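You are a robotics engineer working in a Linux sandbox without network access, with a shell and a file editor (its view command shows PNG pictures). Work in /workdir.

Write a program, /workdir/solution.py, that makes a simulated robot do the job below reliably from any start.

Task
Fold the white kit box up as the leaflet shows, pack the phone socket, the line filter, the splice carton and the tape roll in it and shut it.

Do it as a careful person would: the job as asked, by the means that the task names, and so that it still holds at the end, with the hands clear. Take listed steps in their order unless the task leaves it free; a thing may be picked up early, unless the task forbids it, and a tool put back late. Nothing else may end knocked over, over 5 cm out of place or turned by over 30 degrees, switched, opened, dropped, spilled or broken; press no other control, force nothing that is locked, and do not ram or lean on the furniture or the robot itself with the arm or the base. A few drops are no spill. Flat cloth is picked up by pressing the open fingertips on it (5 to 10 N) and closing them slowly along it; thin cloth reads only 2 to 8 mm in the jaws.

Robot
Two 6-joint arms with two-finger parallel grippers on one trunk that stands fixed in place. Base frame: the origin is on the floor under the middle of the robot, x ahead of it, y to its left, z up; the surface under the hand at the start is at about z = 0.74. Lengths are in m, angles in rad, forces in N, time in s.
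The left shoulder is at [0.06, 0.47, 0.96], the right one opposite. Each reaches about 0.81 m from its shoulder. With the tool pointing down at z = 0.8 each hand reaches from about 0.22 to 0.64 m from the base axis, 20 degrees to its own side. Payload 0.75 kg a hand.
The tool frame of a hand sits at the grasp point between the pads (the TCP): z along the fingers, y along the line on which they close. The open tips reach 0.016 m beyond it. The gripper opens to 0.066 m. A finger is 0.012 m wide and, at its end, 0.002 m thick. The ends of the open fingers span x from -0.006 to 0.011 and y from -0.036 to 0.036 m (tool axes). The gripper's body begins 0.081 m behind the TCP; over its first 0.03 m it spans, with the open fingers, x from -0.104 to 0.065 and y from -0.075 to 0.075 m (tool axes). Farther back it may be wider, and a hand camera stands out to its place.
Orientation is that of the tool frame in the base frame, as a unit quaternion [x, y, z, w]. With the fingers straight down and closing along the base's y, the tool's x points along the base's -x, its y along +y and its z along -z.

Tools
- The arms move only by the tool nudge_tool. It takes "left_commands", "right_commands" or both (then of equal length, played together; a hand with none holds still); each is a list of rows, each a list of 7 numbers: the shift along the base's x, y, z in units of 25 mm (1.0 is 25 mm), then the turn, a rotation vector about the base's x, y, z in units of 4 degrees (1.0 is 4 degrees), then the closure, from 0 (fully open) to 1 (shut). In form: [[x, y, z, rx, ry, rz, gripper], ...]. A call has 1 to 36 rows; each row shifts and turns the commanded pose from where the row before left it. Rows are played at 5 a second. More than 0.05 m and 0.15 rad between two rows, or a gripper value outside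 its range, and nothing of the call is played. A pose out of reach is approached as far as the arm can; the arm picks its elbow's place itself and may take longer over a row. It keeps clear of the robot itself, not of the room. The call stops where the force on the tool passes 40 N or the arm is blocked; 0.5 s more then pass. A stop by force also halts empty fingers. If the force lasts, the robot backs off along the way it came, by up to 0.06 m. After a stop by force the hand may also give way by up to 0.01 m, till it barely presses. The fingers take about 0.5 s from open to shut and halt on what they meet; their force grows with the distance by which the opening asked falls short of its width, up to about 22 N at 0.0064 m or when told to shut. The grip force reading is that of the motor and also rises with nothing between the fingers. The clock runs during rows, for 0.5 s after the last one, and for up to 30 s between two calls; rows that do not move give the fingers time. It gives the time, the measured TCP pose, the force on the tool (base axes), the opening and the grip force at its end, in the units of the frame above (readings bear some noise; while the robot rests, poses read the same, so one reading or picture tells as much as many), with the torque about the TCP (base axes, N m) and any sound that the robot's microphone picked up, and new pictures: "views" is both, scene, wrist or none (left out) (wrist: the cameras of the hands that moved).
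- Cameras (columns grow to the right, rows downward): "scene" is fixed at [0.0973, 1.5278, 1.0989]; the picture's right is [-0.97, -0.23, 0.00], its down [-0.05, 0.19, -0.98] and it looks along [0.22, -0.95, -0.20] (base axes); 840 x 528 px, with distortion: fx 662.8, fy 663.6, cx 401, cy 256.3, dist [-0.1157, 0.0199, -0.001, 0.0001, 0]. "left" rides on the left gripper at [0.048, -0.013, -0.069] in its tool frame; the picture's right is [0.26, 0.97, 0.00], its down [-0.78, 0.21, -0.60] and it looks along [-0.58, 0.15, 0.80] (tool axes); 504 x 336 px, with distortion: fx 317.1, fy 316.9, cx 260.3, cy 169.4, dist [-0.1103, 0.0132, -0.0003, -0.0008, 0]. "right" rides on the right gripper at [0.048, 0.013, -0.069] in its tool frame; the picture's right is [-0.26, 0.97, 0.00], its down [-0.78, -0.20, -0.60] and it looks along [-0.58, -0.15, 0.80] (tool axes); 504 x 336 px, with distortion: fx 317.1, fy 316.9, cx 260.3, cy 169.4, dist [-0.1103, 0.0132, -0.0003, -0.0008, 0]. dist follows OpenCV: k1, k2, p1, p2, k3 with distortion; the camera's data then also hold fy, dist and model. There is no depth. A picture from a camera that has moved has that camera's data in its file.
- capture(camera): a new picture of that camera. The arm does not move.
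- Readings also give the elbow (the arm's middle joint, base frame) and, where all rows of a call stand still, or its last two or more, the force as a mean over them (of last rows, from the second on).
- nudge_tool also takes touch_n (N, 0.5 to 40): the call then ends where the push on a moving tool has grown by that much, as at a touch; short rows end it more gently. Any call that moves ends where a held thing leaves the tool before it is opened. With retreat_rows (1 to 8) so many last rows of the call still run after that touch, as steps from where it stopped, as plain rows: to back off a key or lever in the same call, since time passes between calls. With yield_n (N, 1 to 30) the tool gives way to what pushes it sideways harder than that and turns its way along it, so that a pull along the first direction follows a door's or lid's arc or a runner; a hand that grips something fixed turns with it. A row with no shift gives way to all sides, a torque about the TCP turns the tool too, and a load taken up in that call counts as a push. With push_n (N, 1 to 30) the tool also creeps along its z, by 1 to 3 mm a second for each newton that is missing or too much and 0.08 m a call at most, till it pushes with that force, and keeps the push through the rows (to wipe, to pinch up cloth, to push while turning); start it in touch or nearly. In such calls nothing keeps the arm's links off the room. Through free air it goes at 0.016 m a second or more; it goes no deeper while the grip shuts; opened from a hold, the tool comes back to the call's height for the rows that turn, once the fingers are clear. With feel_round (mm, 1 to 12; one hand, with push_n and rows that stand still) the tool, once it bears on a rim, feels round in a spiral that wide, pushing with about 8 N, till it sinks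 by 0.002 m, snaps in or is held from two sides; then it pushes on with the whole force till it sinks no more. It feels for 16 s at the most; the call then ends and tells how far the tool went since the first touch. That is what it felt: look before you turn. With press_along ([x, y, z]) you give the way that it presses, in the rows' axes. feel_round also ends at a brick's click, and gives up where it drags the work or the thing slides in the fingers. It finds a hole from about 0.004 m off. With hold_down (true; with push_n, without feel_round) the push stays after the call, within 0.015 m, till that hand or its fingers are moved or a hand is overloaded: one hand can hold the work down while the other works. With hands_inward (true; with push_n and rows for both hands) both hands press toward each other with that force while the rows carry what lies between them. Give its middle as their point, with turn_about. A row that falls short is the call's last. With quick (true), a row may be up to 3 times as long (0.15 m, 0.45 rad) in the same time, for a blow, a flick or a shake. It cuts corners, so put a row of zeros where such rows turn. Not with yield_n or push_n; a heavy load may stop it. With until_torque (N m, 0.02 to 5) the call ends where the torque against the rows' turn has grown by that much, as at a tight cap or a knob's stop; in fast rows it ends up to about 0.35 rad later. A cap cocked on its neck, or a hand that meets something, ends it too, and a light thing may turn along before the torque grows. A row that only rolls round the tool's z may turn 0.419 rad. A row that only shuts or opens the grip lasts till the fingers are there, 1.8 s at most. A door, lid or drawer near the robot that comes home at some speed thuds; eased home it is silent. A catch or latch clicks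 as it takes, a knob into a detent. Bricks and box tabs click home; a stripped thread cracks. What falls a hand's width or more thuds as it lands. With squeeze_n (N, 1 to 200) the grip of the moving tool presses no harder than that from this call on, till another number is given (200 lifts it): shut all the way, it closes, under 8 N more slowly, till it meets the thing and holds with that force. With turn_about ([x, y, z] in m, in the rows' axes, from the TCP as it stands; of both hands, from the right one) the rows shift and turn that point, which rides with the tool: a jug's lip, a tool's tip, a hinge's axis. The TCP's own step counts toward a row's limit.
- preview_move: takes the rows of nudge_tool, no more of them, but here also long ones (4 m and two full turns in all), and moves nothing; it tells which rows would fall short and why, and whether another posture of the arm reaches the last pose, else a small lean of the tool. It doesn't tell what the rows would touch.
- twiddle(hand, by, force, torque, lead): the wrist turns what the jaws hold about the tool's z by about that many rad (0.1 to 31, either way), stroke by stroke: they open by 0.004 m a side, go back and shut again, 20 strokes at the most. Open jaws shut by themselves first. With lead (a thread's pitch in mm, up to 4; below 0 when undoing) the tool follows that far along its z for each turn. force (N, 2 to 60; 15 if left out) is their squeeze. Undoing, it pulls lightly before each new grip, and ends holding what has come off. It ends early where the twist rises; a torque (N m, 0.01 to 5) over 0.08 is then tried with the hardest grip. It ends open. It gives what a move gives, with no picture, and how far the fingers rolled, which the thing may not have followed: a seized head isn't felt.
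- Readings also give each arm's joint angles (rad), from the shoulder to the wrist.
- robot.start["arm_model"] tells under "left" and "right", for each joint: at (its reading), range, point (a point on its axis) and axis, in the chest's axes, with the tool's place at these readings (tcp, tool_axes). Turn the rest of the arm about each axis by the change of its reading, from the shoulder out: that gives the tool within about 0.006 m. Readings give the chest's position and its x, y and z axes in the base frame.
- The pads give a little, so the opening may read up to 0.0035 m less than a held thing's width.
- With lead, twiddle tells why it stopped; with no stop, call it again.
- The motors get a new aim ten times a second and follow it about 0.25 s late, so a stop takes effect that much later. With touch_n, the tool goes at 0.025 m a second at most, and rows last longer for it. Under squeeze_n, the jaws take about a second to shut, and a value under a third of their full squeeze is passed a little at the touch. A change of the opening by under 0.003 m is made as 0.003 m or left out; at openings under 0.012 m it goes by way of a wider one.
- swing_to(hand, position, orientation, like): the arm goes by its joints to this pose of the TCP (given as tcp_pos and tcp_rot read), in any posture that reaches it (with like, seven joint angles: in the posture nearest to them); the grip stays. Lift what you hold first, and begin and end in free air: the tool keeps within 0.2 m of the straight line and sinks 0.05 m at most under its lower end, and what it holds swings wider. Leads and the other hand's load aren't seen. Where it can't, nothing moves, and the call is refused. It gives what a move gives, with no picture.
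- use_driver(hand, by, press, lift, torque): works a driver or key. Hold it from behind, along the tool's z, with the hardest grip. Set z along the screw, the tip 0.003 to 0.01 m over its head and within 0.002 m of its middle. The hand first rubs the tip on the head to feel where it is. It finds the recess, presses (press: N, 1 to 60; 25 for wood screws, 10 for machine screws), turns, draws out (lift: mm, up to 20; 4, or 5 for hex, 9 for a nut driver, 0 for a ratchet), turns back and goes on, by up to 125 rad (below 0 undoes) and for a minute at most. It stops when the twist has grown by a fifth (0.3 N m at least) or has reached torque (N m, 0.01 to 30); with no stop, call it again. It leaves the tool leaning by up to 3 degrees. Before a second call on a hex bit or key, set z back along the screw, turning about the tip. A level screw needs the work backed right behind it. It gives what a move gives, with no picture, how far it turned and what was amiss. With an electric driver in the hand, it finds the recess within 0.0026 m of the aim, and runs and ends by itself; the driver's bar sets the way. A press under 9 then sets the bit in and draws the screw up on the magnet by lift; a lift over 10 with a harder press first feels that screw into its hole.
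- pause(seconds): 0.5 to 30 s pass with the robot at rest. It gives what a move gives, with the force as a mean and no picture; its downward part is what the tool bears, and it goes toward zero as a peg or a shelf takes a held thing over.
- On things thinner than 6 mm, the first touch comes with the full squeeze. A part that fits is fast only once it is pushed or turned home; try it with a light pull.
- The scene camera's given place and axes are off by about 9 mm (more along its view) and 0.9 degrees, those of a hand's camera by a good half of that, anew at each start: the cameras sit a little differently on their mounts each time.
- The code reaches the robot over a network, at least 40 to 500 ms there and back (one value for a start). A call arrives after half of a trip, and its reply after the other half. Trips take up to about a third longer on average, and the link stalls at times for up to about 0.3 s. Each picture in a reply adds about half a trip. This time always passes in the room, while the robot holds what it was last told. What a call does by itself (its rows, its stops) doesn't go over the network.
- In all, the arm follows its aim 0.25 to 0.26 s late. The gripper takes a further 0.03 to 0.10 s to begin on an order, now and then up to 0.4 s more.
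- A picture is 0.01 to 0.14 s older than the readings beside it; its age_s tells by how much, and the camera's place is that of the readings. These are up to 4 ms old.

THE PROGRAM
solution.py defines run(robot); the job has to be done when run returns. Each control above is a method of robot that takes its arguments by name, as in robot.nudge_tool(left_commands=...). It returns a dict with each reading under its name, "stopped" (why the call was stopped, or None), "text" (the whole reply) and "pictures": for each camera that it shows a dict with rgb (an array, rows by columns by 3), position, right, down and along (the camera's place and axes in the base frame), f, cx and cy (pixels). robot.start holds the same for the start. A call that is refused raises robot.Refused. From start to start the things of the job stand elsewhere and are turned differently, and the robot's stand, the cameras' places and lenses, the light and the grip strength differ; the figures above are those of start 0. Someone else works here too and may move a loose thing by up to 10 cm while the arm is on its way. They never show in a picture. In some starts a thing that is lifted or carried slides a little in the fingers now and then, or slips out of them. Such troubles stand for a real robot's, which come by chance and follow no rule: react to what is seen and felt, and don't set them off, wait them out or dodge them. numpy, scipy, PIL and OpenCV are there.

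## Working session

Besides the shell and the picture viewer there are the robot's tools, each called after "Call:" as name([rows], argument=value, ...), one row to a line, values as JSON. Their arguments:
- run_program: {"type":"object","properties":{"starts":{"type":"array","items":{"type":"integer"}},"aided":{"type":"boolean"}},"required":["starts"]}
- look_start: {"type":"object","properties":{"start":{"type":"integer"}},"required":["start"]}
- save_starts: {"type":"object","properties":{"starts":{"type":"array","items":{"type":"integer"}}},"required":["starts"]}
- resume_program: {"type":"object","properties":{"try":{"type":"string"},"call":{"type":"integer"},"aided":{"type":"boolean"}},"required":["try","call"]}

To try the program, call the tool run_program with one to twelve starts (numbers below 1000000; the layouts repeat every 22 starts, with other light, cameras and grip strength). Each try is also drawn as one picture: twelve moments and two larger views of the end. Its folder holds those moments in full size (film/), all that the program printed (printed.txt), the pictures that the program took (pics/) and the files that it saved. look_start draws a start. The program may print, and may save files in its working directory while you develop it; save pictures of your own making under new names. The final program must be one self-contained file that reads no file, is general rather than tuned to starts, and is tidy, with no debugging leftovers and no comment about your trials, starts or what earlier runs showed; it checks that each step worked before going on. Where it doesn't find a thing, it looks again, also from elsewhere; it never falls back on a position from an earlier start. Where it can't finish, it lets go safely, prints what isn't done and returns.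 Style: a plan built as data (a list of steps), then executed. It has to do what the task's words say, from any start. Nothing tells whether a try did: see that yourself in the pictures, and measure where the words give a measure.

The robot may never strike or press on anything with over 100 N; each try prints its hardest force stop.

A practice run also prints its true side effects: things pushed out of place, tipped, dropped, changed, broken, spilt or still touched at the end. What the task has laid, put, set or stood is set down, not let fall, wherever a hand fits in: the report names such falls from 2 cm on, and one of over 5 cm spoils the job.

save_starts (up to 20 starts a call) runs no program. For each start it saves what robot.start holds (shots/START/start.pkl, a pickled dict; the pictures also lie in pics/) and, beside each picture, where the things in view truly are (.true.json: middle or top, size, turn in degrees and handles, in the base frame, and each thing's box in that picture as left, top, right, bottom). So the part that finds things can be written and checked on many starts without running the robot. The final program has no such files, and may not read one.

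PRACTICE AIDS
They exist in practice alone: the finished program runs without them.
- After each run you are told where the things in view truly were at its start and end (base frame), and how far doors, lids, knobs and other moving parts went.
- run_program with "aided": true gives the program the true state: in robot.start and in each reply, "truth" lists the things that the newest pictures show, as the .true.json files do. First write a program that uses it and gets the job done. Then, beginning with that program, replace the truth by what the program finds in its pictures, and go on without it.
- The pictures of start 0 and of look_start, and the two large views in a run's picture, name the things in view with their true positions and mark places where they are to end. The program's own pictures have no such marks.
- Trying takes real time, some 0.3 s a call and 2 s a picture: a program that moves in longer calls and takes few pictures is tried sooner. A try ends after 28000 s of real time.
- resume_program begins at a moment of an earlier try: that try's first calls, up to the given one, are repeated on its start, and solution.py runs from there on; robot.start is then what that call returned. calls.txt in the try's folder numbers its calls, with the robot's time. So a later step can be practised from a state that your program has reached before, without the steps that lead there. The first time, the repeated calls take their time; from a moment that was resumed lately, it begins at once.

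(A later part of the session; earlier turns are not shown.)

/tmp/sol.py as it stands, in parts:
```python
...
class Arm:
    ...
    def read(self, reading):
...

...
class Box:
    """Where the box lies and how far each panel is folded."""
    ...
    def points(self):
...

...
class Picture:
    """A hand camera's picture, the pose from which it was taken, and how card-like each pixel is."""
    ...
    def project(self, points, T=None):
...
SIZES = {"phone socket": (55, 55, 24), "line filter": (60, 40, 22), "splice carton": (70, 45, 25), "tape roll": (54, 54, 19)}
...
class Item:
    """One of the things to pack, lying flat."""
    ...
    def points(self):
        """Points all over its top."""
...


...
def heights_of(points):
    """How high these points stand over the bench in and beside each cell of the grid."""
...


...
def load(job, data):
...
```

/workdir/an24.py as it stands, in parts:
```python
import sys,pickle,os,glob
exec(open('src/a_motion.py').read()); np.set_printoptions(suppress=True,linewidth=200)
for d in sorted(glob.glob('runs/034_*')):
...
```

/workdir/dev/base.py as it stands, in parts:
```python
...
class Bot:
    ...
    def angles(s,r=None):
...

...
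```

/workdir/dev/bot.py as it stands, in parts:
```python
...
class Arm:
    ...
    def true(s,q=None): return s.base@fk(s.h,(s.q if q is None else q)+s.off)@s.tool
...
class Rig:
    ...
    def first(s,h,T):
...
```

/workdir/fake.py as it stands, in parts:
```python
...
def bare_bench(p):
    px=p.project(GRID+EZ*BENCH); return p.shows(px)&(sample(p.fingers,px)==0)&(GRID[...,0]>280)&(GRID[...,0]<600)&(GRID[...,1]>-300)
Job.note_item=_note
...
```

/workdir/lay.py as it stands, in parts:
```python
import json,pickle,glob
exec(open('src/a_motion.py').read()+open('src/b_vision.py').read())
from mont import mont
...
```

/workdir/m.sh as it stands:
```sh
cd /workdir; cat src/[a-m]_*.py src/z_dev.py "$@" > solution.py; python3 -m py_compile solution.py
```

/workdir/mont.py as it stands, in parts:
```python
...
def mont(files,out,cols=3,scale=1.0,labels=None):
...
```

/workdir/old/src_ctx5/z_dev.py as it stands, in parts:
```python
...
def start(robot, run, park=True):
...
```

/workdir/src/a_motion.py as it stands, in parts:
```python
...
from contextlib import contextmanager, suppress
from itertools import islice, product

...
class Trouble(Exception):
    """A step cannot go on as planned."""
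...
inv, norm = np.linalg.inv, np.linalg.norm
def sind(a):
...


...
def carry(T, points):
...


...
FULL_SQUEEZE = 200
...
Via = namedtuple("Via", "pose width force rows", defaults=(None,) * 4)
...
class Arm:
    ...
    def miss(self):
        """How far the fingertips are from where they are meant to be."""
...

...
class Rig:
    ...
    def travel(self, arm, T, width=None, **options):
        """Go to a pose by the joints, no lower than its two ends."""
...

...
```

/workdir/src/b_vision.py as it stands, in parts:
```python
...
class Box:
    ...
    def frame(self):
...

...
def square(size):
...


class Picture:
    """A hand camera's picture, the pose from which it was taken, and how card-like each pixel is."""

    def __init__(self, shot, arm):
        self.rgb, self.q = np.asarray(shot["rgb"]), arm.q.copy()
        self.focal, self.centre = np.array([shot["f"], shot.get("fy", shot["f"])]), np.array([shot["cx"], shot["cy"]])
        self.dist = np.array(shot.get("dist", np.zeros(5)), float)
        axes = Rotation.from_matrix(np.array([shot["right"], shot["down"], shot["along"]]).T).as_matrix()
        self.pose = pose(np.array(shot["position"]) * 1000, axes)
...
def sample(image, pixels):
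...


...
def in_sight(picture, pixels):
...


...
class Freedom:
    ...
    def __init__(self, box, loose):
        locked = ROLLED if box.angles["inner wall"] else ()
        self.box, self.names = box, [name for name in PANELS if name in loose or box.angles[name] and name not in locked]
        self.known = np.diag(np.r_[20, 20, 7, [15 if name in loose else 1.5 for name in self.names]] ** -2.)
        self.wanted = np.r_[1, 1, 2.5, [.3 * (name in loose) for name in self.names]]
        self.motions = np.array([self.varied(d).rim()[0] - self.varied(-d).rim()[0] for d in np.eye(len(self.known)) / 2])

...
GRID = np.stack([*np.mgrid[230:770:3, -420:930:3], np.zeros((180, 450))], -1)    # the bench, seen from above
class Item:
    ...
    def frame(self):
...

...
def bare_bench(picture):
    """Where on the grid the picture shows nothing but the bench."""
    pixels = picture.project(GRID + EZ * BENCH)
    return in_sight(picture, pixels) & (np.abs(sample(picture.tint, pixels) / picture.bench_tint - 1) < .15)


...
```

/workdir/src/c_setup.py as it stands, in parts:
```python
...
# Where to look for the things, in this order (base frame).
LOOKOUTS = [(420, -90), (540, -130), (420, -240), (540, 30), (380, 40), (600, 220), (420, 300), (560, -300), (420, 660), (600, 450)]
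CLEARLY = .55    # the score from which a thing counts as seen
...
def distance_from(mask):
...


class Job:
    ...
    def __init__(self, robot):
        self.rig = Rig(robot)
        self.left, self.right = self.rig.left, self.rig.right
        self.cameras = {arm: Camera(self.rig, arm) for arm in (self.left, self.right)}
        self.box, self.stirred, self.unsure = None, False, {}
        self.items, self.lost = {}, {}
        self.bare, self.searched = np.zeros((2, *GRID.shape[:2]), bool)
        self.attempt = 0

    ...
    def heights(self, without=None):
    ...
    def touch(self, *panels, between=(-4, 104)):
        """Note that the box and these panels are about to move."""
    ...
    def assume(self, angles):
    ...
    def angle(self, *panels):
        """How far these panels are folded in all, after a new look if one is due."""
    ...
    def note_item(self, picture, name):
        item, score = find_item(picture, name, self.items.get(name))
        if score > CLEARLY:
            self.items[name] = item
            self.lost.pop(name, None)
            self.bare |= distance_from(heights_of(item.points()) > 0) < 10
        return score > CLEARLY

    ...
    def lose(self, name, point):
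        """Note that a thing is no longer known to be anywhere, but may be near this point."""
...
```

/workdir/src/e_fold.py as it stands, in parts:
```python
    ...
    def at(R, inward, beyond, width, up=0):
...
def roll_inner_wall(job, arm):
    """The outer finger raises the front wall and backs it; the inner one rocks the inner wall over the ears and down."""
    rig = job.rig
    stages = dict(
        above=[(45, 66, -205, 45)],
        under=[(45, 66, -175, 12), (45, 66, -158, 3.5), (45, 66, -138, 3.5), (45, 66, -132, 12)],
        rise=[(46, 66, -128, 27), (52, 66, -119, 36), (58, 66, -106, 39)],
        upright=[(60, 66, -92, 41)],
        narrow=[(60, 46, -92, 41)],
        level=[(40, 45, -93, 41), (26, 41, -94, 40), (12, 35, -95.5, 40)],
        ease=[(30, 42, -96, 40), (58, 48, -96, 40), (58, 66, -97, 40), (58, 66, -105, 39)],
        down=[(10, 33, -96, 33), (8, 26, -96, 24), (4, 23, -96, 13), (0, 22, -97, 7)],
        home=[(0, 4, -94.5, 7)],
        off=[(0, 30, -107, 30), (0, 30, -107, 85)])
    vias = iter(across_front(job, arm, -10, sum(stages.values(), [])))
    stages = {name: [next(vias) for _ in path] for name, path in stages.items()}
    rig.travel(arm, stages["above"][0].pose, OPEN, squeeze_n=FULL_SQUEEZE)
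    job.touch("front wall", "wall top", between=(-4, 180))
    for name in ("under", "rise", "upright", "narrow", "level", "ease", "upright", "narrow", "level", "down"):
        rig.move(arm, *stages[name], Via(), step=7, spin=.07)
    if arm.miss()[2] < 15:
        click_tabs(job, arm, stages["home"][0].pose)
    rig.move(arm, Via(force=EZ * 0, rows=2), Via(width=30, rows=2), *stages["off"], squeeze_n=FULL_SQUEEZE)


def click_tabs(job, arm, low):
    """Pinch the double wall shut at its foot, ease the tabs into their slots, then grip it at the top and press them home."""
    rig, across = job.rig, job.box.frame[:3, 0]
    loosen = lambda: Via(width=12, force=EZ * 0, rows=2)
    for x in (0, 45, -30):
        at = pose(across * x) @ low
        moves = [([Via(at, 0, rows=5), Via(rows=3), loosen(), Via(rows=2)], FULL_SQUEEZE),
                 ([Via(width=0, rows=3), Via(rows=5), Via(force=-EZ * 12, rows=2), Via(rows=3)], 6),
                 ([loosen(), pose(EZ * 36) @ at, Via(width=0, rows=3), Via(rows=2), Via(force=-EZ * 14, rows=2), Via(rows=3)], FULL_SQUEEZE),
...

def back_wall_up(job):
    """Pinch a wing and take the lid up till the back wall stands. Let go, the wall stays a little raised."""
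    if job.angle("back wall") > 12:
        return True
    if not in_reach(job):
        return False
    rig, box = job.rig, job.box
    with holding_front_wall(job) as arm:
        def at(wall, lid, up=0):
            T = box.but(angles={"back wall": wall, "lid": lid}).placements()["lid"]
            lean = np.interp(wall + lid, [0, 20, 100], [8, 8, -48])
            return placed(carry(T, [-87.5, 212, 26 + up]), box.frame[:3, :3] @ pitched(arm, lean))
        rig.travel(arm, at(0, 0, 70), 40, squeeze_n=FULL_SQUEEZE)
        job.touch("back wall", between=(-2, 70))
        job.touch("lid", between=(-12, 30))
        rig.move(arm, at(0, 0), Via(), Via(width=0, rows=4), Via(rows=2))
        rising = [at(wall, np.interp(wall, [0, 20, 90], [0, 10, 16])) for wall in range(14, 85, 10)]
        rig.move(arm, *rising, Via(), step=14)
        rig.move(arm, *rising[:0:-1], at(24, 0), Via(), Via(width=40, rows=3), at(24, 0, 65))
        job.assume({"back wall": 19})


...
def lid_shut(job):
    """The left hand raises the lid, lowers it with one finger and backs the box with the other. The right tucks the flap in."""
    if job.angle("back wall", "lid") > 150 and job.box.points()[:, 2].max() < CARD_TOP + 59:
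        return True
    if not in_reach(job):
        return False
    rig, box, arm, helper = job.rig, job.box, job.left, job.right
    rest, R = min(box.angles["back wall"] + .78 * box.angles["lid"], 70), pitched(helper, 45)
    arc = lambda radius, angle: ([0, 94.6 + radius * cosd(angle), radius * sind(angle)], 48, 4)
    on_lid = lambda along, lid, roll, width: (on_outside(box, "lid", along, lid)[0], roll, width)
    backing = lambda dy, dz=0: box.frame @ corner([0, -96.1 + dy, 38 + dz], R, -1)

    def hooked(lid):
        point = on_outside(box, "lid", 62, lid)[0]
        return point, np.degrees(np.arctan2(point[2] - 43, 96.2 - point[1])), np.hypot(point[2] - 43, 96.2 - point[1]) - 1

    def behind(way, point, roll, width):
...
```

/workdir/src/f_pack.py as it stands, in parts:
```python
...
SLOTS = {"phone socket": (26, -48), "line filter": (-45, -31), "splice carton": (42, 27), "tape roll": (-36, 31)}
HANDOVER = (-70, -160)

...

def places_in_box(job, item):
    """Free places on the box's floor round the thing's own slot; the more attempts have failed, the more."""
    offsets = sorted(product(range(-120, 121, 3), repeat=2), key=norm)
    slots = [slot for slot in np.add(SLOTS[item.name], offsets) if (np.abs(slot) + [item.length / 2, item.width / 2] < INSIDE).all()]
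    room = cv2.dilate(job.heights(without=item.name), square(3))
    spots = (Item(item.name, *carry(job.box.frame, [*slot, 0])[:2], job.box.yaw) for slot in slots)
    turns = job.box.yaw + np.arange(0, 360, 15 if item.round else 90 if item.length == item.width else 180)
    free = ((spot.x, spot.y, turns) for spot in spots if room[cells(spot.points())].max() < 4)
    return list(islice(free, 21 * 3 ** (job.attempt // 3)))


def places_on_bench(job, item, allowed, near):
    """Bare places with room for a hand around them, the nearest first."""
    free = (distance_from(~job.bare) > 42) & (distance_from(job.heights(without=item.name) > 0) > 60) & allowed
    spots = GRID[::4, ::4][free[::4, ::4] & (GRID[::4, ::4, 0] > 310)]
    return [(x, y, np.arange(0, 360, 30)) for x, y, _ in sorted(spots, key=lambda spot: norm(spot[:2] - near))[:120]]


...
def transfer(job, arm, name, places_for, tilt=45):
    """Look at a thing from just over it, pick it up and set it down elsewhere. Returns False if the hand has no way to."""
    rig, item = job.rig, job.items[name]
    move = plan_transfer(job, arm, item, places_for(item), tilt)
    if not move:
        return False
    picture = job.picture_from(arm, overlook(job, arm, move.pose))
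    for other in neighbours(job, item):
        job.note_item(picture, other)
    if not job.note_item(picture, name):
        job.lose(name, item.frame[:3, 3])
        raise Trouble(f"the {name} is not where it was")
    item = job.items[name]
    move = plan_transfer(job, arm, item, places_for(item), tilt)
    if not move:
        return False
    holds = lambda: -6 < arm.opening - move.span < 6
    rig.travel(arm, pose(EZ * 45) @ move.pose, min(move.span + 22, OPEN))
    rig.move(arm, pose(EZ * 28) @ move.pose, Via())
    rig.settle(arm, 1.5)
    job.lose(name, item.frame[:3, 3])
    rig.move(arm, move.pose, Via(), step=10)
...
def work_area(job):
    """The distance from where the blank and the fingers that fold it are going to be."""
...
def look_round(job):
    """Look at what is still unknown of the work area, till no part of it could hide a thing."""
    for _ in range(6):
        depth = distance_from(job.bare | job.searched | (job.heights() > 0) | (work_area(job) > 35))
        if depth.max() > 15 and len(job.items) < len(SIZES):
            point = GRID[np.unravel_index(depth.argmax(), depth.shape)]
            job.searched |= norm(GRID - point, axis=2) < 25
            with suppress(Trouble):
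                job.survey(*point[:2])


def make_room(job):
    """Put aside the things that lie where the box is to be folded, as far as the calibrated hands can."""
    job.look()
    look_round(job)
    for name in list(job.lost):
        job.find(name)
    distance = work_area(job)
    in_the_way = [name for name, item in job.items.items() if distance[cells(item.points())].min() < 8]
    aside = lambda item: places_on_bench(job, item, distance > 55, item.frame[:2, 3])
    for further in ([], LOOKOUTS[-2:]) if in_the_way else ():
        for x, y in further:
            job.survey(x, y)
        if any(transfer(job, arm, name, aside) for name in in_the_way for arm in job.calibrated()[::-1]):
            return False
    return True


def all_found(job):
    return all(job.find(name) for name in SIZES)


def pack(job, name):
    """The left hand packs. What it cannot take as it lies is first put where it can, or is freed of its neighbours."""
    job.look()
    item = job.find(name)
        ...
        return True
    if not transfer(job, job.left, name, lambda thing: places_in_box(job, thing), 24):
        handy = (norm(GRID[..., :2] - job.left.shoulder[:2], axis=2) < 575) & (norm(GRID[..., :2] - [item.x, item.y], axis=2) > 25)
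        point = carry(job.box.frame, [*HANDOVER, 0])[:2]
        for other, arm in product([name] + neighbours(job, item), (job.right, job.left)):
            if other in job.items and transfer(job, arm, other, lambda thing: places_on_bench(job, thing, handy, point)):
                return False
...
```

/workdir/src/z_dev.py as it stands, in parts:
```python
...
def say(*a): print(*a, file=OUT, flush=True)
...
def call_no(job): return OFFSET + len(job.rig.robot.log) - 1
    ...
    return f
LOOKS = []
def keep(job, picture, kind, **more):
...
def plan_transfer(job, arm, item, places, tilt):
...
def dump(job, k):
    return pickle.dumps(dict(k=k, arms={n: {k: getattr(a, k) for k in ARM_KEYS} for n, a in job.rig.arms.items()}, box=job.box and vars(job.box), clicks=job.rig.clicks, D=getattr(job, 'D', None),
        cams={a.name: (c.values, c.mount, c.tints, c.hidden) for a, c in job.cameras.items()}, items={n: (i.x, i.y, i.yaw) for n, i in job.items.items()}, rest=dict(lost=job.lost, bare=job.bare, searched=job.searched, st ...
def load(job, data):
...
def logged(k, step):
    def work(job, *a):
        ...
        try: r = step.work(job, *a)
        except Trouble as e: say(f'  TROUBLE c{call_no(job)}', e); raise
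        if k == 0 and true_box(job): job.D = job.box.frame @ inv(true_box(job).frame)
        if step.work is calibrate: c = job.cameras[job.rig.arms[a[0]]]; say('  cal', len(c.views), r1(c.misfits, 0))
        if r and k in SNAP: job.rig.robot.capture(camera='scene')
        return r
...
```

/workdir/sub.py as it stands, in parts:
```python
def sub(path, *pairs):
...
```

View /workdir/v/a.png

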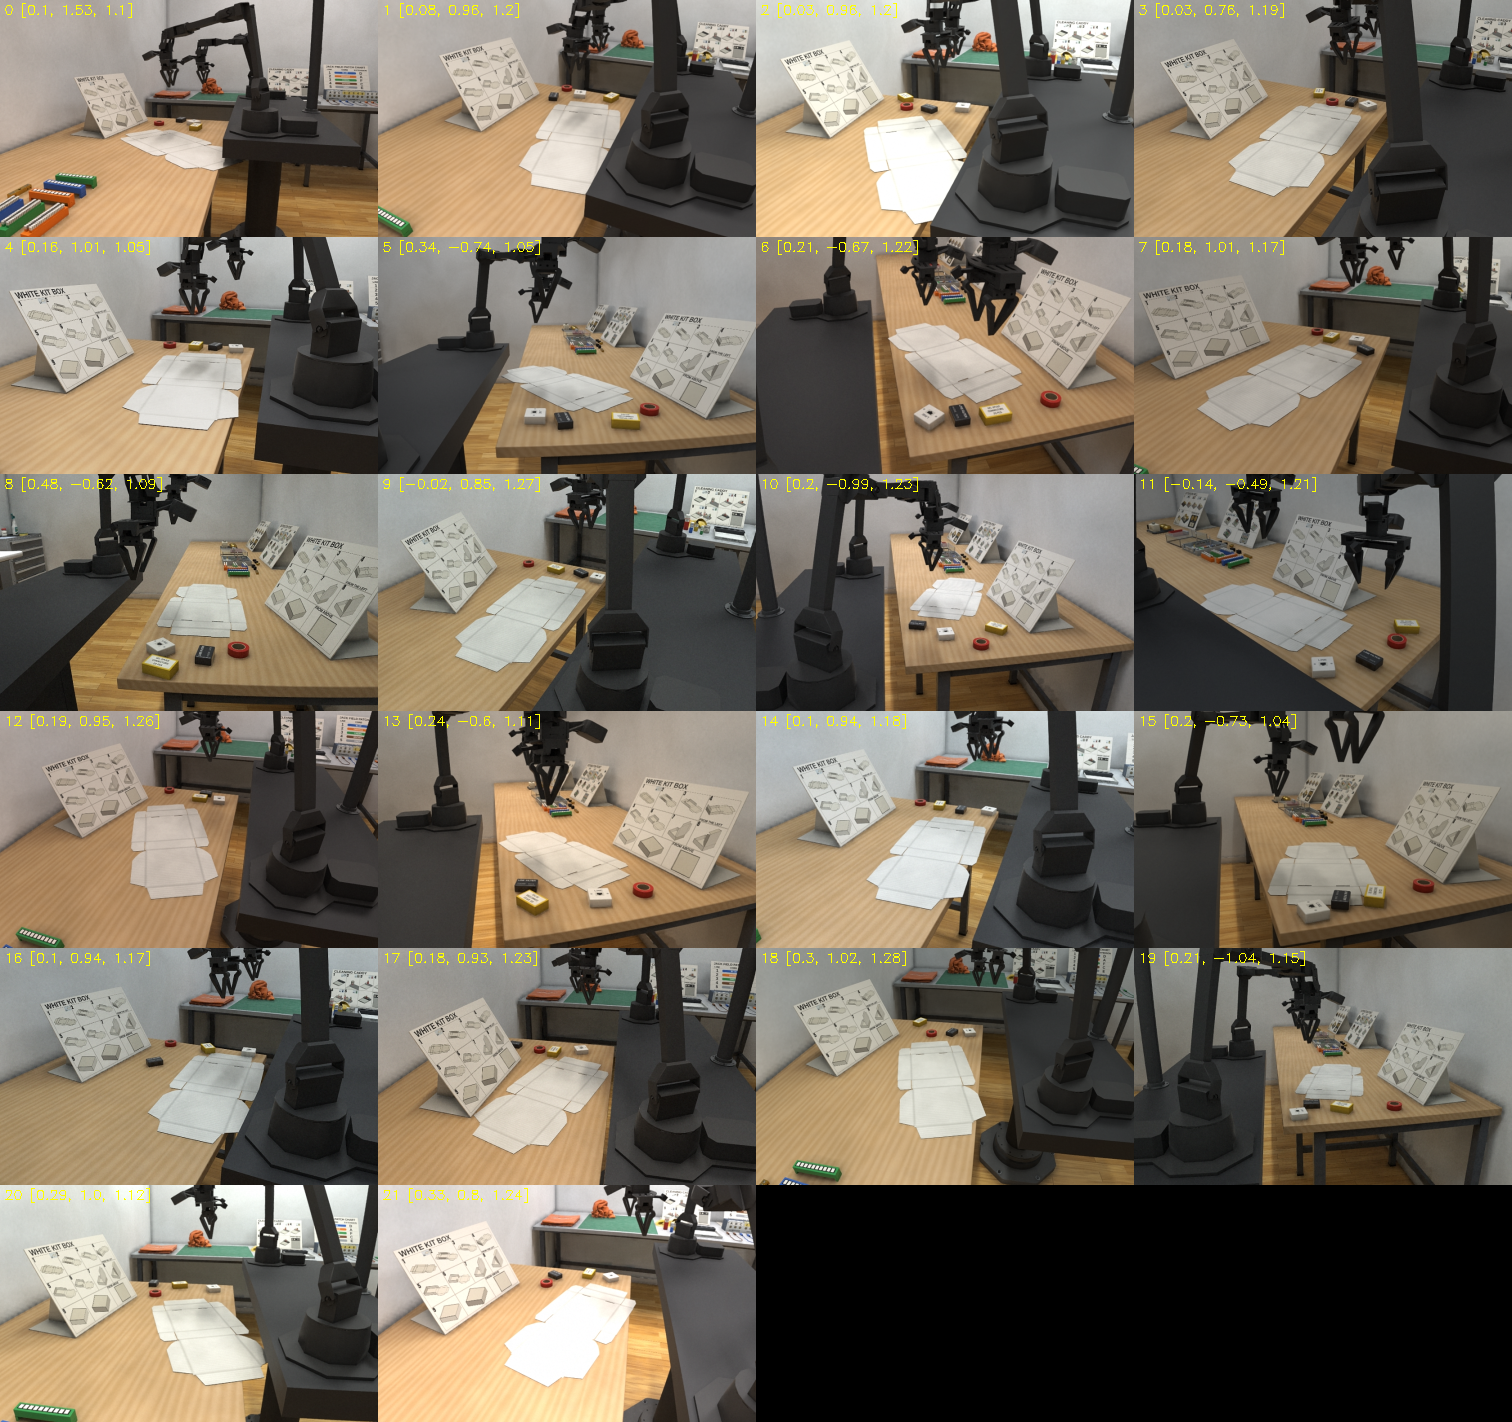

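```bash
cd /workdir; cat > an49.py <<'E'
exec(open('/workdir/ds.py').read())
import json
ims=[]
X,Y=np.mgrid[200:760:2,-440:200:2]
for s in range(22):
    sh=pickle.load(open(f'shots/{s}/start.pkl','rb'))['pictures']['scene']; p=Picture(sh,_A)
    px=p.project(np.stack([X,Y,X*0+740.],-1)); im=cv2.remap(np.ascontiguousarray(p.rgb[...,::-1]),np.float32(px),None,cv2.INTER_LINEAR)
    for x in range(300,760,100): im[(x-200)//2,::3]=(255,0,0)
    for y in range(-400,200,100): im[::3,(y+440)//2]=(255,0,0) if y else (0,0,255)
    for f in glob.glob(f'shots/{s}/pics/*.true.json'):
        t=json.load(open(f))
        for x in (t['things'] if isinstance(t,dict) else t):
            if x['name'] in SIZES: cv2.circle(im,(int((x['centre'][1]*1000+440)/2),int((x['centre'][0]*1000-200)/2)),3,(0,255,0),-1)
    ims.append(im)
mont(ims,'v/a.png',6,.8)
S=pickle.load(open('runs/059_start0/states.pkl','rb')); ims=[]
for c in (18,39,94):
    d=pickle.loads(S[c]); r=d['rest']; im=np.zeros((180,450,3),np.uint8); im[...,0]=r['bare']*255; im[...,2]=r['searched']*255
    im[...,1]=(heights_of(np.concatenate([Box(**d['box']).points()]+[Item(n,*v).points() for n,v in d['items'].items()]))>0)*200
    cv2.circle(im,((110+420)//3,(342-230)//3),8,(255,255,255),1); ims.append(im)
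mont(ims,'v/b.png',3,1.1)
a,b=cv2.imread('v/a.png'),cv2.imread('v/b.png'); cv2.imwrite('v/a.png',np.vstack([a,np.pad(b,((0,0),(0,a.shape[1]-b.shape[1]),(0,0)))]))
E
python3 an49.py
```

```text
(no output)
```

View /workdir/v/a.png

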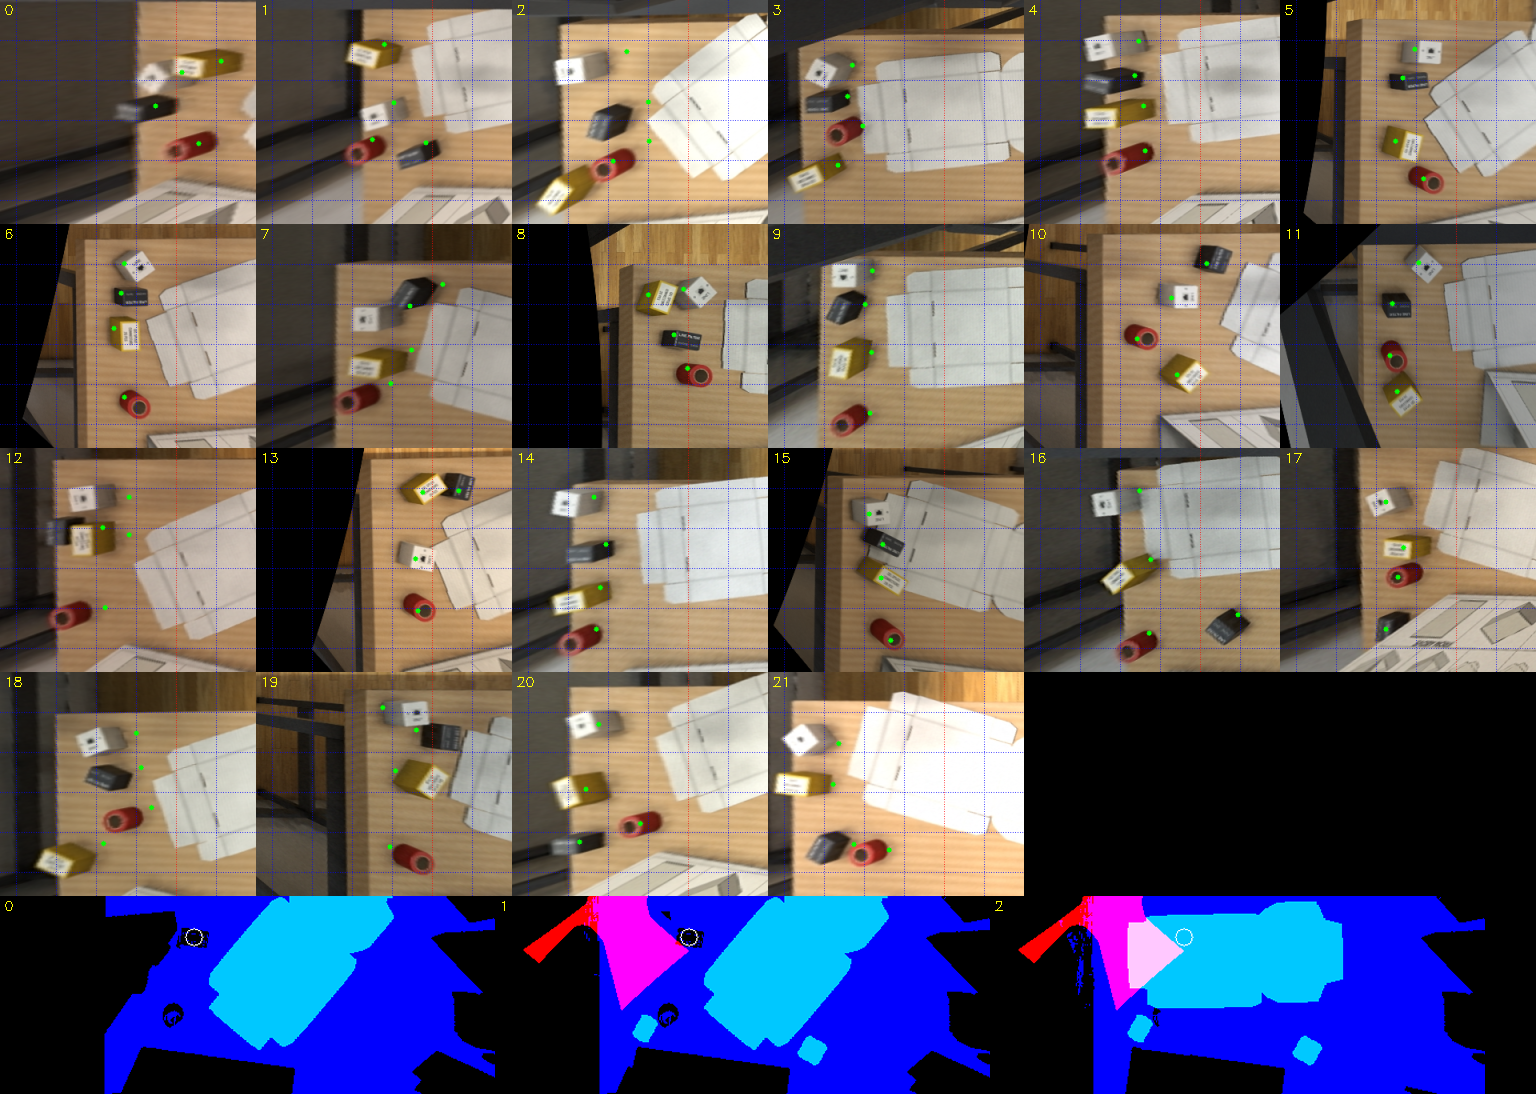

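```bash
cd /workdir; for r in 058_start14 058_start4 059_start7; do echo $r; grep "roll_inner\|click_tabs" runs/$r/trace.txt | sed 's/ LW.*//; s/ t[0-9]* [a-z_:0-9]* [a-z_:0-9]*//; s/ RS[0-9]*//; s/ RFE[0-9]*//; s/ LBE.* FW/ FW/; s/|[^L]*//' | head -14 | tail -12; done
```

```text
058_start14
c357 r[-9,-90,66]e[1,-2,-1] w65.9/66 g0 F3 LS69 LFE82 FW71 WT46 IW13
c358 r[-8,-80,67]e[2,-4,-2] w66.0/66 g0 F12 LS69 LFE98 FW87 WT39 IW12
c359 r[-10,-82,59]e[0,-1,-1] w46.1/46 g0 F3 LS70 LFE103 FW91 WT36 IW11
c360 r[-7,-74,56]e[3,4,13] w35.1/35 g2 F16 LS82 LFE113 FW93 WT55 IW24
c361 r[-12,-88,66]e[-2,-1,-1] w66.0/66 g0 F13 LS80 LFE86 FW74 WT47 IW13
c362 r[-7,-79,69]e[3,-3,-1] w66.0/66 g0 F11 LS80 LFE94 FW88 WT42 IW13
c363 r[-9,-81,60]e[1,-1,-1] w46.3/46 g0 F4 LS80 LFE99 FW91 WT41 IW12
c364 r[-9,-77,48]e[1,1,4] w34.7/35 g0 F15 LS87 LFE94 FW90 WT73 IW24
c365 r[-9,-83,12]e[1,3,5] w20.6/22 g1 F13 LS90 LFE90 FW90 WT102 IW59
c366 r[-10,-90,14]e[0,2,7] w11.9/12 g0 F11 LS89 LFE90 FW90 WT73 IW105
c367 r[-12,-91,8]e[-2,2,1] w6.3/0 g6 F9 LS89 LFE90 FW90 WT81 IW99
c368 r[-12,-91,46]e[-2,2,3] w5.5/0 g33 F15 LS89 LFE90 FW90 WT79 IW102
058_start4
c357 r[-9,-93,65]e[1,-5,-2] w66.0/66 g0 F4 LS69 LFE80 FW66 WT44 IW12
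c358 r[-5,-80,69]e[5,-4,0] w66.0/66 g0 F12 LS69 LFE98 FW87 WT37 IW11
c359 r[-9,-83,61]e[1,-3,0] w46.5/46 g0 F4 LS70 LFE100 FW89 WT35 IW10
c360 r[-5,-74,58]e[5,4,14] w34.7/35 g0 F14 LS82 LFE113 FW94 WT54 IW23
c361 r[-10,-90,66]e[0,-3,-1] w65.7/66 g0 F12 LS79 LFE85 FW71 WT45 IW13
c362 r[-5,-79,70]e[5,-3,0] w66.0/66 g0 F11 LS78 LFE94 FW88 WT40 IW12
c363 r[-8,-82,60]e[2,-2,-1] w46.5/46 g0 F5 LS78 LFE97 FW90 WT38 IW11
c364 r[-6,-77,51]e[4,1,8] w34.3/35 g1 F13 LS86 LFE98 FW91 WT65 IW26
c365 r[-9,-84,12]e[1,2,5] w21.1/22 g0 F14 LS90 LFE90 FW89 WT97 IW64
c366 r[-10,-92,13]e[0,1,6] w11.9/12 g0 F7 LS89 LFE90 FW90 WT73 IW105
c367 r[-11,-91,7]e[-1,2,0] w6.3/0 g6 F10 LS89 LFE90 FW90 WT80 IW100
c368 r[-11,-91,44]e[-1,1,1] w5.6/0 g33 F16 LS89 LFE90 FW90 WT78 IW103
059_start7
c423 r[-6,-92,65]e[4,-4,-2] w65.6/66 g0 F3 LS69 LFE81 FW68 WT47 IW12
c424 r[-4,-81,67]e[6,-6,-3] w66.0/66 g1 F11 LS69 LFE96 FW85 WT41 IW11
c425 r[-6,-83,59]e[4,-2,-2] w45.6/46 g0 F3 LS71 LFE102 FW90 WT38 IW10
c426 r[-5,-74,58]e[5,5,14] w36.0/35 g0 F20 LS81 LFE113 FW94 WT51 IW24
c427 r[-9,-89,66]e[1,-1,-1] w65.6/66 g0 F13 LS81 LFE86 FW73 WT48 IW12
c428 r[-6,-79,68]e[5,-4,-1] w66.0/66 g1 F11 LS81 LFE93 FW87 WT44 IW12
c429 r[-7,-83,59]e[3,-2,-2] w45.6/46 g1 F4 LS81 LFE96 FW90 WT42 IW11
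c430 r[-5,-77,49]e[5,1,5] w35.7/35 g0 F9 LS87 LFE95 FW91 WT72 IW22
c431 r[-6,-84,13]e[4,2,6] w21.1/22 g0 F15 LS90 LFE90 FW90 WT102 IW58
c432 r[-7,-91,13]e[3,1,6] w12.2/12 g0 F14 LS89 LFE90 FW90 WT73 IW106
c433 r[-9,-91,8]e[1,2,1] w6.5/0 g7 F10 LS89 LFE90 FW90 WT87 IW93
c434 r[-9,-91,45]e[1,1,2] w6.5/0 g8 F17 LS89 LFE90 FW90 WT88 IW92
```

```bash
cd /workdir; for r in 058_start14 058_start4 059_start7; do echo $r; grep "back_wall_up" runs/$r/trace.txt | sed 's/ LW.*//; s/ t[0-9]* [a-z_:0-9]* [a-z_:0-9]*//; s/ [LR]S[0-9]*//g; s/ [LR][FB]E[0-9]*//g; s/ FW.*IW[0-9]*//'; done; sed -n '/^c51[5-9] /p' runs/059_start15/trace.txt | cut -c1-150
```

```text
058_start14
c421 l[-89,213,95]e[-2,1,-1] w39.6/40 g0 F3 | -0.6,-0.8,-0.2
c422 l[-87,212,24]e[0,0,-2] w0.8/0 g33 F5 | -0.7,-0.8,-0.2
c423 l[-88,66,113]e[0,3,2] w0.8/0 g33 F15 | -1.1,-2.0,0.5 BW90 LID-2
c424 l[-88,166,130]e[-1,2,-1] w39.8/40 g0 F5 | -0.4,-1.3,-0.2 BW20 LID-2
058_start4
c448 l[-87,212,95]e[1,0,-1] w39.9/40 g0 F3 | 1.7,5.8,-0.1
c449 l[-88,212,25]e[0,0,-1] w0.7/0 g33 F3 | 0.7,6.4,0.3
c450 l[-86,69,112]e[2,6,1] w0.7/0 g33 F16 | 1.5,5.4,0.2 BW90
c451 l[-86,164,131]e[2,-1,0] w39.9/40 g0 F4 | 0.5,16.0,-0.3 BW20 LID-2
059_start7
c466 l[-90,214,96]e[-2,2,0] w40.1/40 g0 F3 | -0.5,1.5,0.0
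c467 l[-90,214,25]e[-3,2,-1] w0.7/0 g33 F2 | -1.1,1.7,0.3
c468 l[-89,68,116]e[-2,6,5] w0.7/0 g33 F14 | -1.2,-0.4,0.8 BW90 LID-4
c469 l[-88,166,132]e[0,1,1] w39.8/40 g0 F4 | -0.5,0.7,0.2 BW20 LID-2
c515 t1504 transfer:1800 pack:1860 l[-36,31,44]e[0,0,1] w61.7/62 g0 F5 | 1.5,0.8,0.3 LS90 RS91 LFE90 RFE90 LBE86 RBE88 FW90 WT90 IW89 BW14
c516 t1510 lid_shut:1636 work:2021 l[0,380,98]e[0,0,1] w4.0/4 g0 F8 | 1.7,0.8,0.5 LS90 RS91 LBE86 RBE88 BW14 LID-10 LW88 RW93 FL69
c517 t1515 lid_shut:1637 work:2021 r[-1,-126,96]e[-1,-1,2] w56.0/56 g0 F10 | 1.5,0.9,0.3 LS90 RS91 LFE90 RFE90 FW90 WT90 IW89 BW14 LID-10 RW93 FL69
c518 t1517 lid_shut:1639 work:2021 r[1,-101,36]e[1,-2,1] w56.0/56 g0 F11 | 1.5,0.9,0.3 LS90 RS91 LFE90 RFE90 FW90 WT90 IW89 BW14 LID-10 RW93 FL69
c519 t1519 lid_shut:1640 work:2021 l[3,349,2]e[2,236,-183] w4.0/4 g0 F5 | 1.5,0.9,0.3 LS90 RS91 LFE90 RFE90 FW90 WT90 IW89 BW14 LID-10 RW93 FL69
```

```bash
cd /workdir; for d in runs/058* runs/059*; do echo $d $(stat -c %y $d/first.pkl | cut -c12-19) $(stat -c %y $d/out.txt | cut -c12-19) $(stat -c %y $d/film.png | cut -c12-19) $(tail -1 $d/out.txt | cut -c1-24); done; for d in runs/00[1-3]*; do echo $d $(stat -c %y $d/film.png | cut -c12-19) $(stat -c %w $d | cut -c12-19); done; du -sh runs; df -h /workdir | tail -1
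```

```text
runs/058_start0 15:00:37 15:38:17 00:00:00 real 2261 sim 1735.7 | L
runs/058_start14 15:00:36 15:34:13 00:00:00 real 2017 sim 1526.2 | L
runs/058_start3 15:00:34 15:06:15 00:00:00 real 342 sim 274.8 |
runs/058_start4 15:00:36 15:37:49 00:00:00 real 2233 sim 1661.9 | L
runs/059_start0 16:25:16 16:34:07 00:00:00 real 531 sim 412.1 | LS7
runs/059_start15 16:25:15 17:12:02 00:00:00 real 2806 sim 1733.7 | L
runs/059_start3 16:25:13 17:25:29 00:00:00 real 3616 sim 1871.5 | L
runs/059_start7 16:25:15 17:18:48 00:00:00 real 3212 sim 2161.5 | L
runs/003_start4 00:00:00 07:03:54
2.6G	runs
/dev/vda        252G  5.2G   77G   7% /
```

```bash
cd /workdir
python3 - <<'E'
from sub import *
sub('src/b_vision.py','''    return in_sight(picture, pixels) & (np.abs(sample(picture.tint, pixels) / picture.bench_tint - 1) < .15)''',
'''    return broad(in_sight(picture, pixels) & (np.abs(sample(picture.tint, pixels) / picture.bench_tint - 1) < .15), 3)''',
'''class Picture:''','''def broad(mask, size):
    """The parts of a mask that are at least this many cells wide."""
    return cv2.morphologyEx(np.uint8(mask), cv2.MORPH_OPEN, square(size)) > 0


class Picture:''',
'''[.3 * (name in loose) for name in self.names]]''','''[.3 * (np.ptp(loose.get(name, 0)) > 30) for name in self.names]]''')
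sub('src/c_setup.py','''LOOKOUTS = [(420, -90), (540, -130), (420, -240), (540, 30), (380, 40), (600, 220), (420, 300), (560, -300), (420, 660), (600, 450)]''',
'''LOOKOUTS = [(420, -90), (560, -130), (420, -240), (560, 30), (320, 20), (600, -270), (660, -100), (600, 220), (300, 220), (420, 300),
            (420, 660), (600, 450)]''',
'''        self.items, self.lost = {}, {}
''','''        self.items, self.lost, self.bench_end = {}, {}, np.inf
''',
'''            self.items[name] = item
''','''            self.items[name], self.bench_end = item, min(self.bench_end, item.y)
''')
sub('src/f_pack.py','''HANDOVER = (-70, -160)''','''HANDOVER = (-45, -160)''',
'''def places_in_box(job, item):''','''def places_in_box(job, arm, item):''',
'''def places_on_bench(job, item, allowed, near):
    """Bare places with room for a hand around them, the nearest first."""
    free = (distance_from(~job.bare) > 42) & (distance_from(job.heights(without=item.name) > 0) > 60) & allowed
    spots = GRID[::4, ::4][free[::4, ::4] & (GRID[::4, ::4, 0] > 310)]
    return [(x, y, np.arange(0, 360, 30)) for x, y, _ in sorted(spots, key=lambda spot: norm(spot[:2] - near))[:120]]
''','''def grid_distance(point):
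    return norm(GRID[..., :2] - point[:2], axis=2)


def places_on_bench(allowed, near, job, arm, item):
    """Bare places with room for a hand around them, the nearest first.

    The floor looks much like the bench, so none lies close to the robot or beyond the last thing that was seen on the bench.
    """
    free = (distance_from(~job.bare) > 42) & (distance_from(job.heights(without=item.name) > 0) > 60) & allowed
    free &= (GRID[..., 0] > 335) & (GRID[..., 1] > job.bench_end - 5) & (grid_distance(arm.shoulder) < 660)
    spots = sorted(GRID[::4, ::4][free[::4, ::4]], key=lambda spot: norm(spot[:2] - (item.frame[:2, 3] if near is None else near)))
    return [(x, y, np.arange(0, 360, 30)) for x, y, _ in spots[:40] + spots[40::8]]
''',
'''    rig, item = job.rig, job.items[name]
    move = plan_transfer(job, arm, item, places_for(item), tilt)''','''    rig, item = job.rig, job.items[name]
    move = plan_transfer(job, arm, item, places_for(job, arm, item), tilt)''',
'''    item = job.items[name]
    move = plan_transfer(job, arm, item, places_for(item), tilt)''','''    item = job.items[name]
    move = plan_transfer(job, arm, item, places_for(job, arm, item), tilt)''',
'''        depth = distance_from(job.bare | job.searched | (job.heights() > 0) | (work_area(job) > 35))
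''','''        depth = distance_from(broad(job.bare | (job.heights() > 0), 13) | job.searched | (work_area(job) > 45))
''',
'''            job.searched |= norm(GRID - point, axis=2) < 25''','''            job.searched |= grid_distance(point) < 25''',
'''    aside = lambda item: places_on_bench(job, item, distance > 55, item.frame[:2, 3])
''','''    aside = partial(places_on_bench, distance > 55, None)
''',
'''def all_found(job):
    return all''','''def all_found(job):
    """Look for all things anew, as the blank may have taken some along."""
    for name, item in list(job.items.items()):
        job.lose(name, item.frame[:3, 3])
    return all''',
'''name, lambda thing: places_in_box(job, thing), 24):
        handy = (norm(GRID[..., :2] - job.left.shoulder[:2], axis=2) < 575) & (norm(GRID[..., :2] - [item.x, item.y], axis=2) > 25)
        point = carry(job.box.frame, [*HANDOVER, 0])[:2]
''','''name, places_in_box, 24):
        handy = (grid_distance(job.left.shoulder) < 625) & (grid_distance(item.frame[:, 3]) > 25)
        handover = partial(places_on_bench, handy, carry(job.box.frame, [*HANDOVER, 0])[:2])
''',
'''other, lambda thing: places_on_bench(job, thing, handy, point)):''','''other, handover):''')
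sub('src/a_motion.py','from itertools import','from functools import partial\nfrom itertools import')
sub('src/e_fold.py','''    job.touch("front wall", "wall top", between=(-4, 180))
    for name in ("under", "rise", "upright", "narrow", "level", "ease", "upright", "narrow", "level", "down"):
        rig.move(arm, *stages[name], Via(), step=7, spin=.07)
    if arm.miss()[2] < 15:
''','''    job.touch("front wall", "wall top", between=(-4, 180))
    job.assume({"front wall": 50, "wall top": 75})
    for name in ("left side", "right side", "left front ear", "right front ear"):
        job.touch(name, between=(68, 92))
        job.assume({name: 80})
    for rock in range(6):
        for name in (["ease"] if rock else ["under", "rise"]) + ["upright", "narrow", "level"]:
            rig.move(arm, *stages[name], Via(), step=7, spin=.07)
        if rock and arm.miss()[2] < 7.5:
            break
    rig.move(arm, *stages["down"][:2], Via(), step=7, spin=.07)
    if arm.miss()[2] > 22:
        raise Trouble("the inner wall sits on the ears")
    rig.move(arm, *stages["down"][2:], Via(), step=7, spin=.07)
    if arm.miss()[2] < 15:
''',
'''    if job.angle("back wall") > 12:
        return True''','''    if job.angle("back wall") > 12 and lid_rise(job.box) > 8:
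        return True''',
'''def back_wall_up(job):''','''def lid_rise(box):
    """The angle at which the lid's far end stands over the back wall's foot."""
    return box.angles["back wall"] + .78 * box.angles["lid"]


def back_wall_up(job):''',
'''        rig.travel(arm, at(0, 0, 70), 40, squeeze_n=FULL_SQUEEZE)''','''        resting = box.angles["back wall"], box.angles["lid"]
        rig.travel(arm, at(*resting, 70), 40, squeeze_n=FULL_SQUEEZE)''',
'''        job.touch("lid", between=(-12, 30))
        rig.move(arm, at(0, 0), Via(), Via(width=0, rows=4), Via(rows=2))
        rising = [at(wall, np.interp(wall, [0, 20, 90], [0, 10, 16])) for wall in range(14, 85, 10)]
        rig.move(arm, *rising, Via(), step=14)
        rig.move(arm, *rising[:0:-1], at(24, 0), Via(), Via(width=40, rows=3), at(24, 0, 65))
''','''        job.touch("lid", between=(-20, 30))
        rig.move(arm, at(*resting), Via(), Via(width=12, rows=3))
        rig.move(arm, Via(width=0, rows=3), Via(rows=5), squeeze_n=6)
        rising = [at(wall, np.interp(wall, [0, 20, 90], [0, 10, 16])) for wall in range(14, 85, 10)]
        rig.move(arm, *rising, Via(), step=14)
        rig.move(arm, *rising[:0:-1], at(24, 0), Via(), step=14)
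        rig.move(arm, Via(width=40, rows=3), at(24, 0, 65), squeeze_n=FULL_SQUEEZE)
''',
'''min(box.angles["back wall"] + .78 * box.angles["lid"], 70)''','''min(lid_rise(box), 70)''',
'''radius * sind(angle)], 48, 4)''','''max(radius * sind(angle), 6)], 48, 4)''')
sub('src/z_dev.py','''        except Trouble as e: say(f'  TROUBLE c{call_no(job)}', e); raise''','''        except Trouble as e:
            say(f'  TROUBLE c{call_no(job)}', str(e)[:50]); SEEN.append((k, str(e)[:18]))
            if SEEN.count(SEEN[-1]) > 2: raise KeyboardInterrupt
            raise''',
'''LOOKS = []''','''LOOKS = []; SEEN = []''',
'''rest=dict(lost=job.lost,''','''rest=dict(bench_end=job.bench_end, lost=job.lost,''')
E
sed -i 's/(GRID\[...,1\]>-300)/(GRID[...,1]>-400)/' fake.py
sh m.sh; sh fall.sh 0 7 8 10 13 19; cat > fo.sh <<'E'
for s in "$@"; do echo -n "$s: "; cat /tmp/fake$s.txt | grep -v "^# \|cal [18]\|heard\|True$\|^  d[0-9]" | sed 's/ n[0-9]* / /' | uniq | tr '\n' '|' | sed 's/  */ /g; s/tilt0 //g; s/skew0 //g; s/plan //g; s/line f/F/g; s/splice/C/g; s/phone/S/g; s/tape r/T/g' | cut -c1-900; echo; done
E
sh fo.sh 0 7 8 10 13 19
```

```text
0: The box is folded, packed and shut.| l S -> 554,540| l F tilt45 -> 470,612| l C -> 374,672| r T None| l T tilt24 -> 554,648| l S -> 411,87| l F -> 340,104| l C -> 427,162| l T -> 349,169|real 21 sim 1143.7999999999995 |||

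7: The box is folded, packed and shut.| l F -> 350,636| l S tilt12 -> 470,636| l C None| l C tilt45 skew16 -> 398,708| l S -> 411,87| l F -> 340,104| l C -> 427,162| l T None| r T tilt24 skew30 -> 338,-24| l T -> 349,169|real 24 sim 1208.3999999999994 |||

8: The box is folded, packed and shut.| l S -> 350,672| l F tilt45 -> 470,732| l C None| l C tilt24 -> 554,756| r T tilt34 skew15 -> 554,-72| l S -> 411,87| l F -> 340,104| l C -> 427,162| l T None| r T tilt12 -> 338,-24| l T -> 349,169|real 25 sim 1175.799999999999 |||

10: The box is folded, packed and shut.| l F -> 338,636| l S tilt12 -> 434,672| l S -> 411,87| l F -> 340,104| l C None| r C tilt35 skew24 -> 338,-24| l C -> 427,162| l T None| r T -> 338,-24| l T -> 349,169|real 22 sim 1173.999999999999 |||

13: The box is folded, packed and shut.| l F None| l S None| l C None| l F -> 554,576| l S tilt24 skew-3 -> 470,636| l C -> 338,648| l S -> 411,87| l F -> 340,104| l C -> 427,162| l T None| r T tilt34 skew60 -> 338,-24| l T -> 349,169|real 23 sim 1152.0 |||

19: The box is folded, packed and shut.| l F -> 422,636| l C tilt34 -> 374,720| l S tilt12 -> 411,87| l F -> 340,104| l C -> 427,162| l T None| r T tilt34 -> 338,-24| l T -> 349,169|real 23 sim 1131.5999999999997 |||
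```

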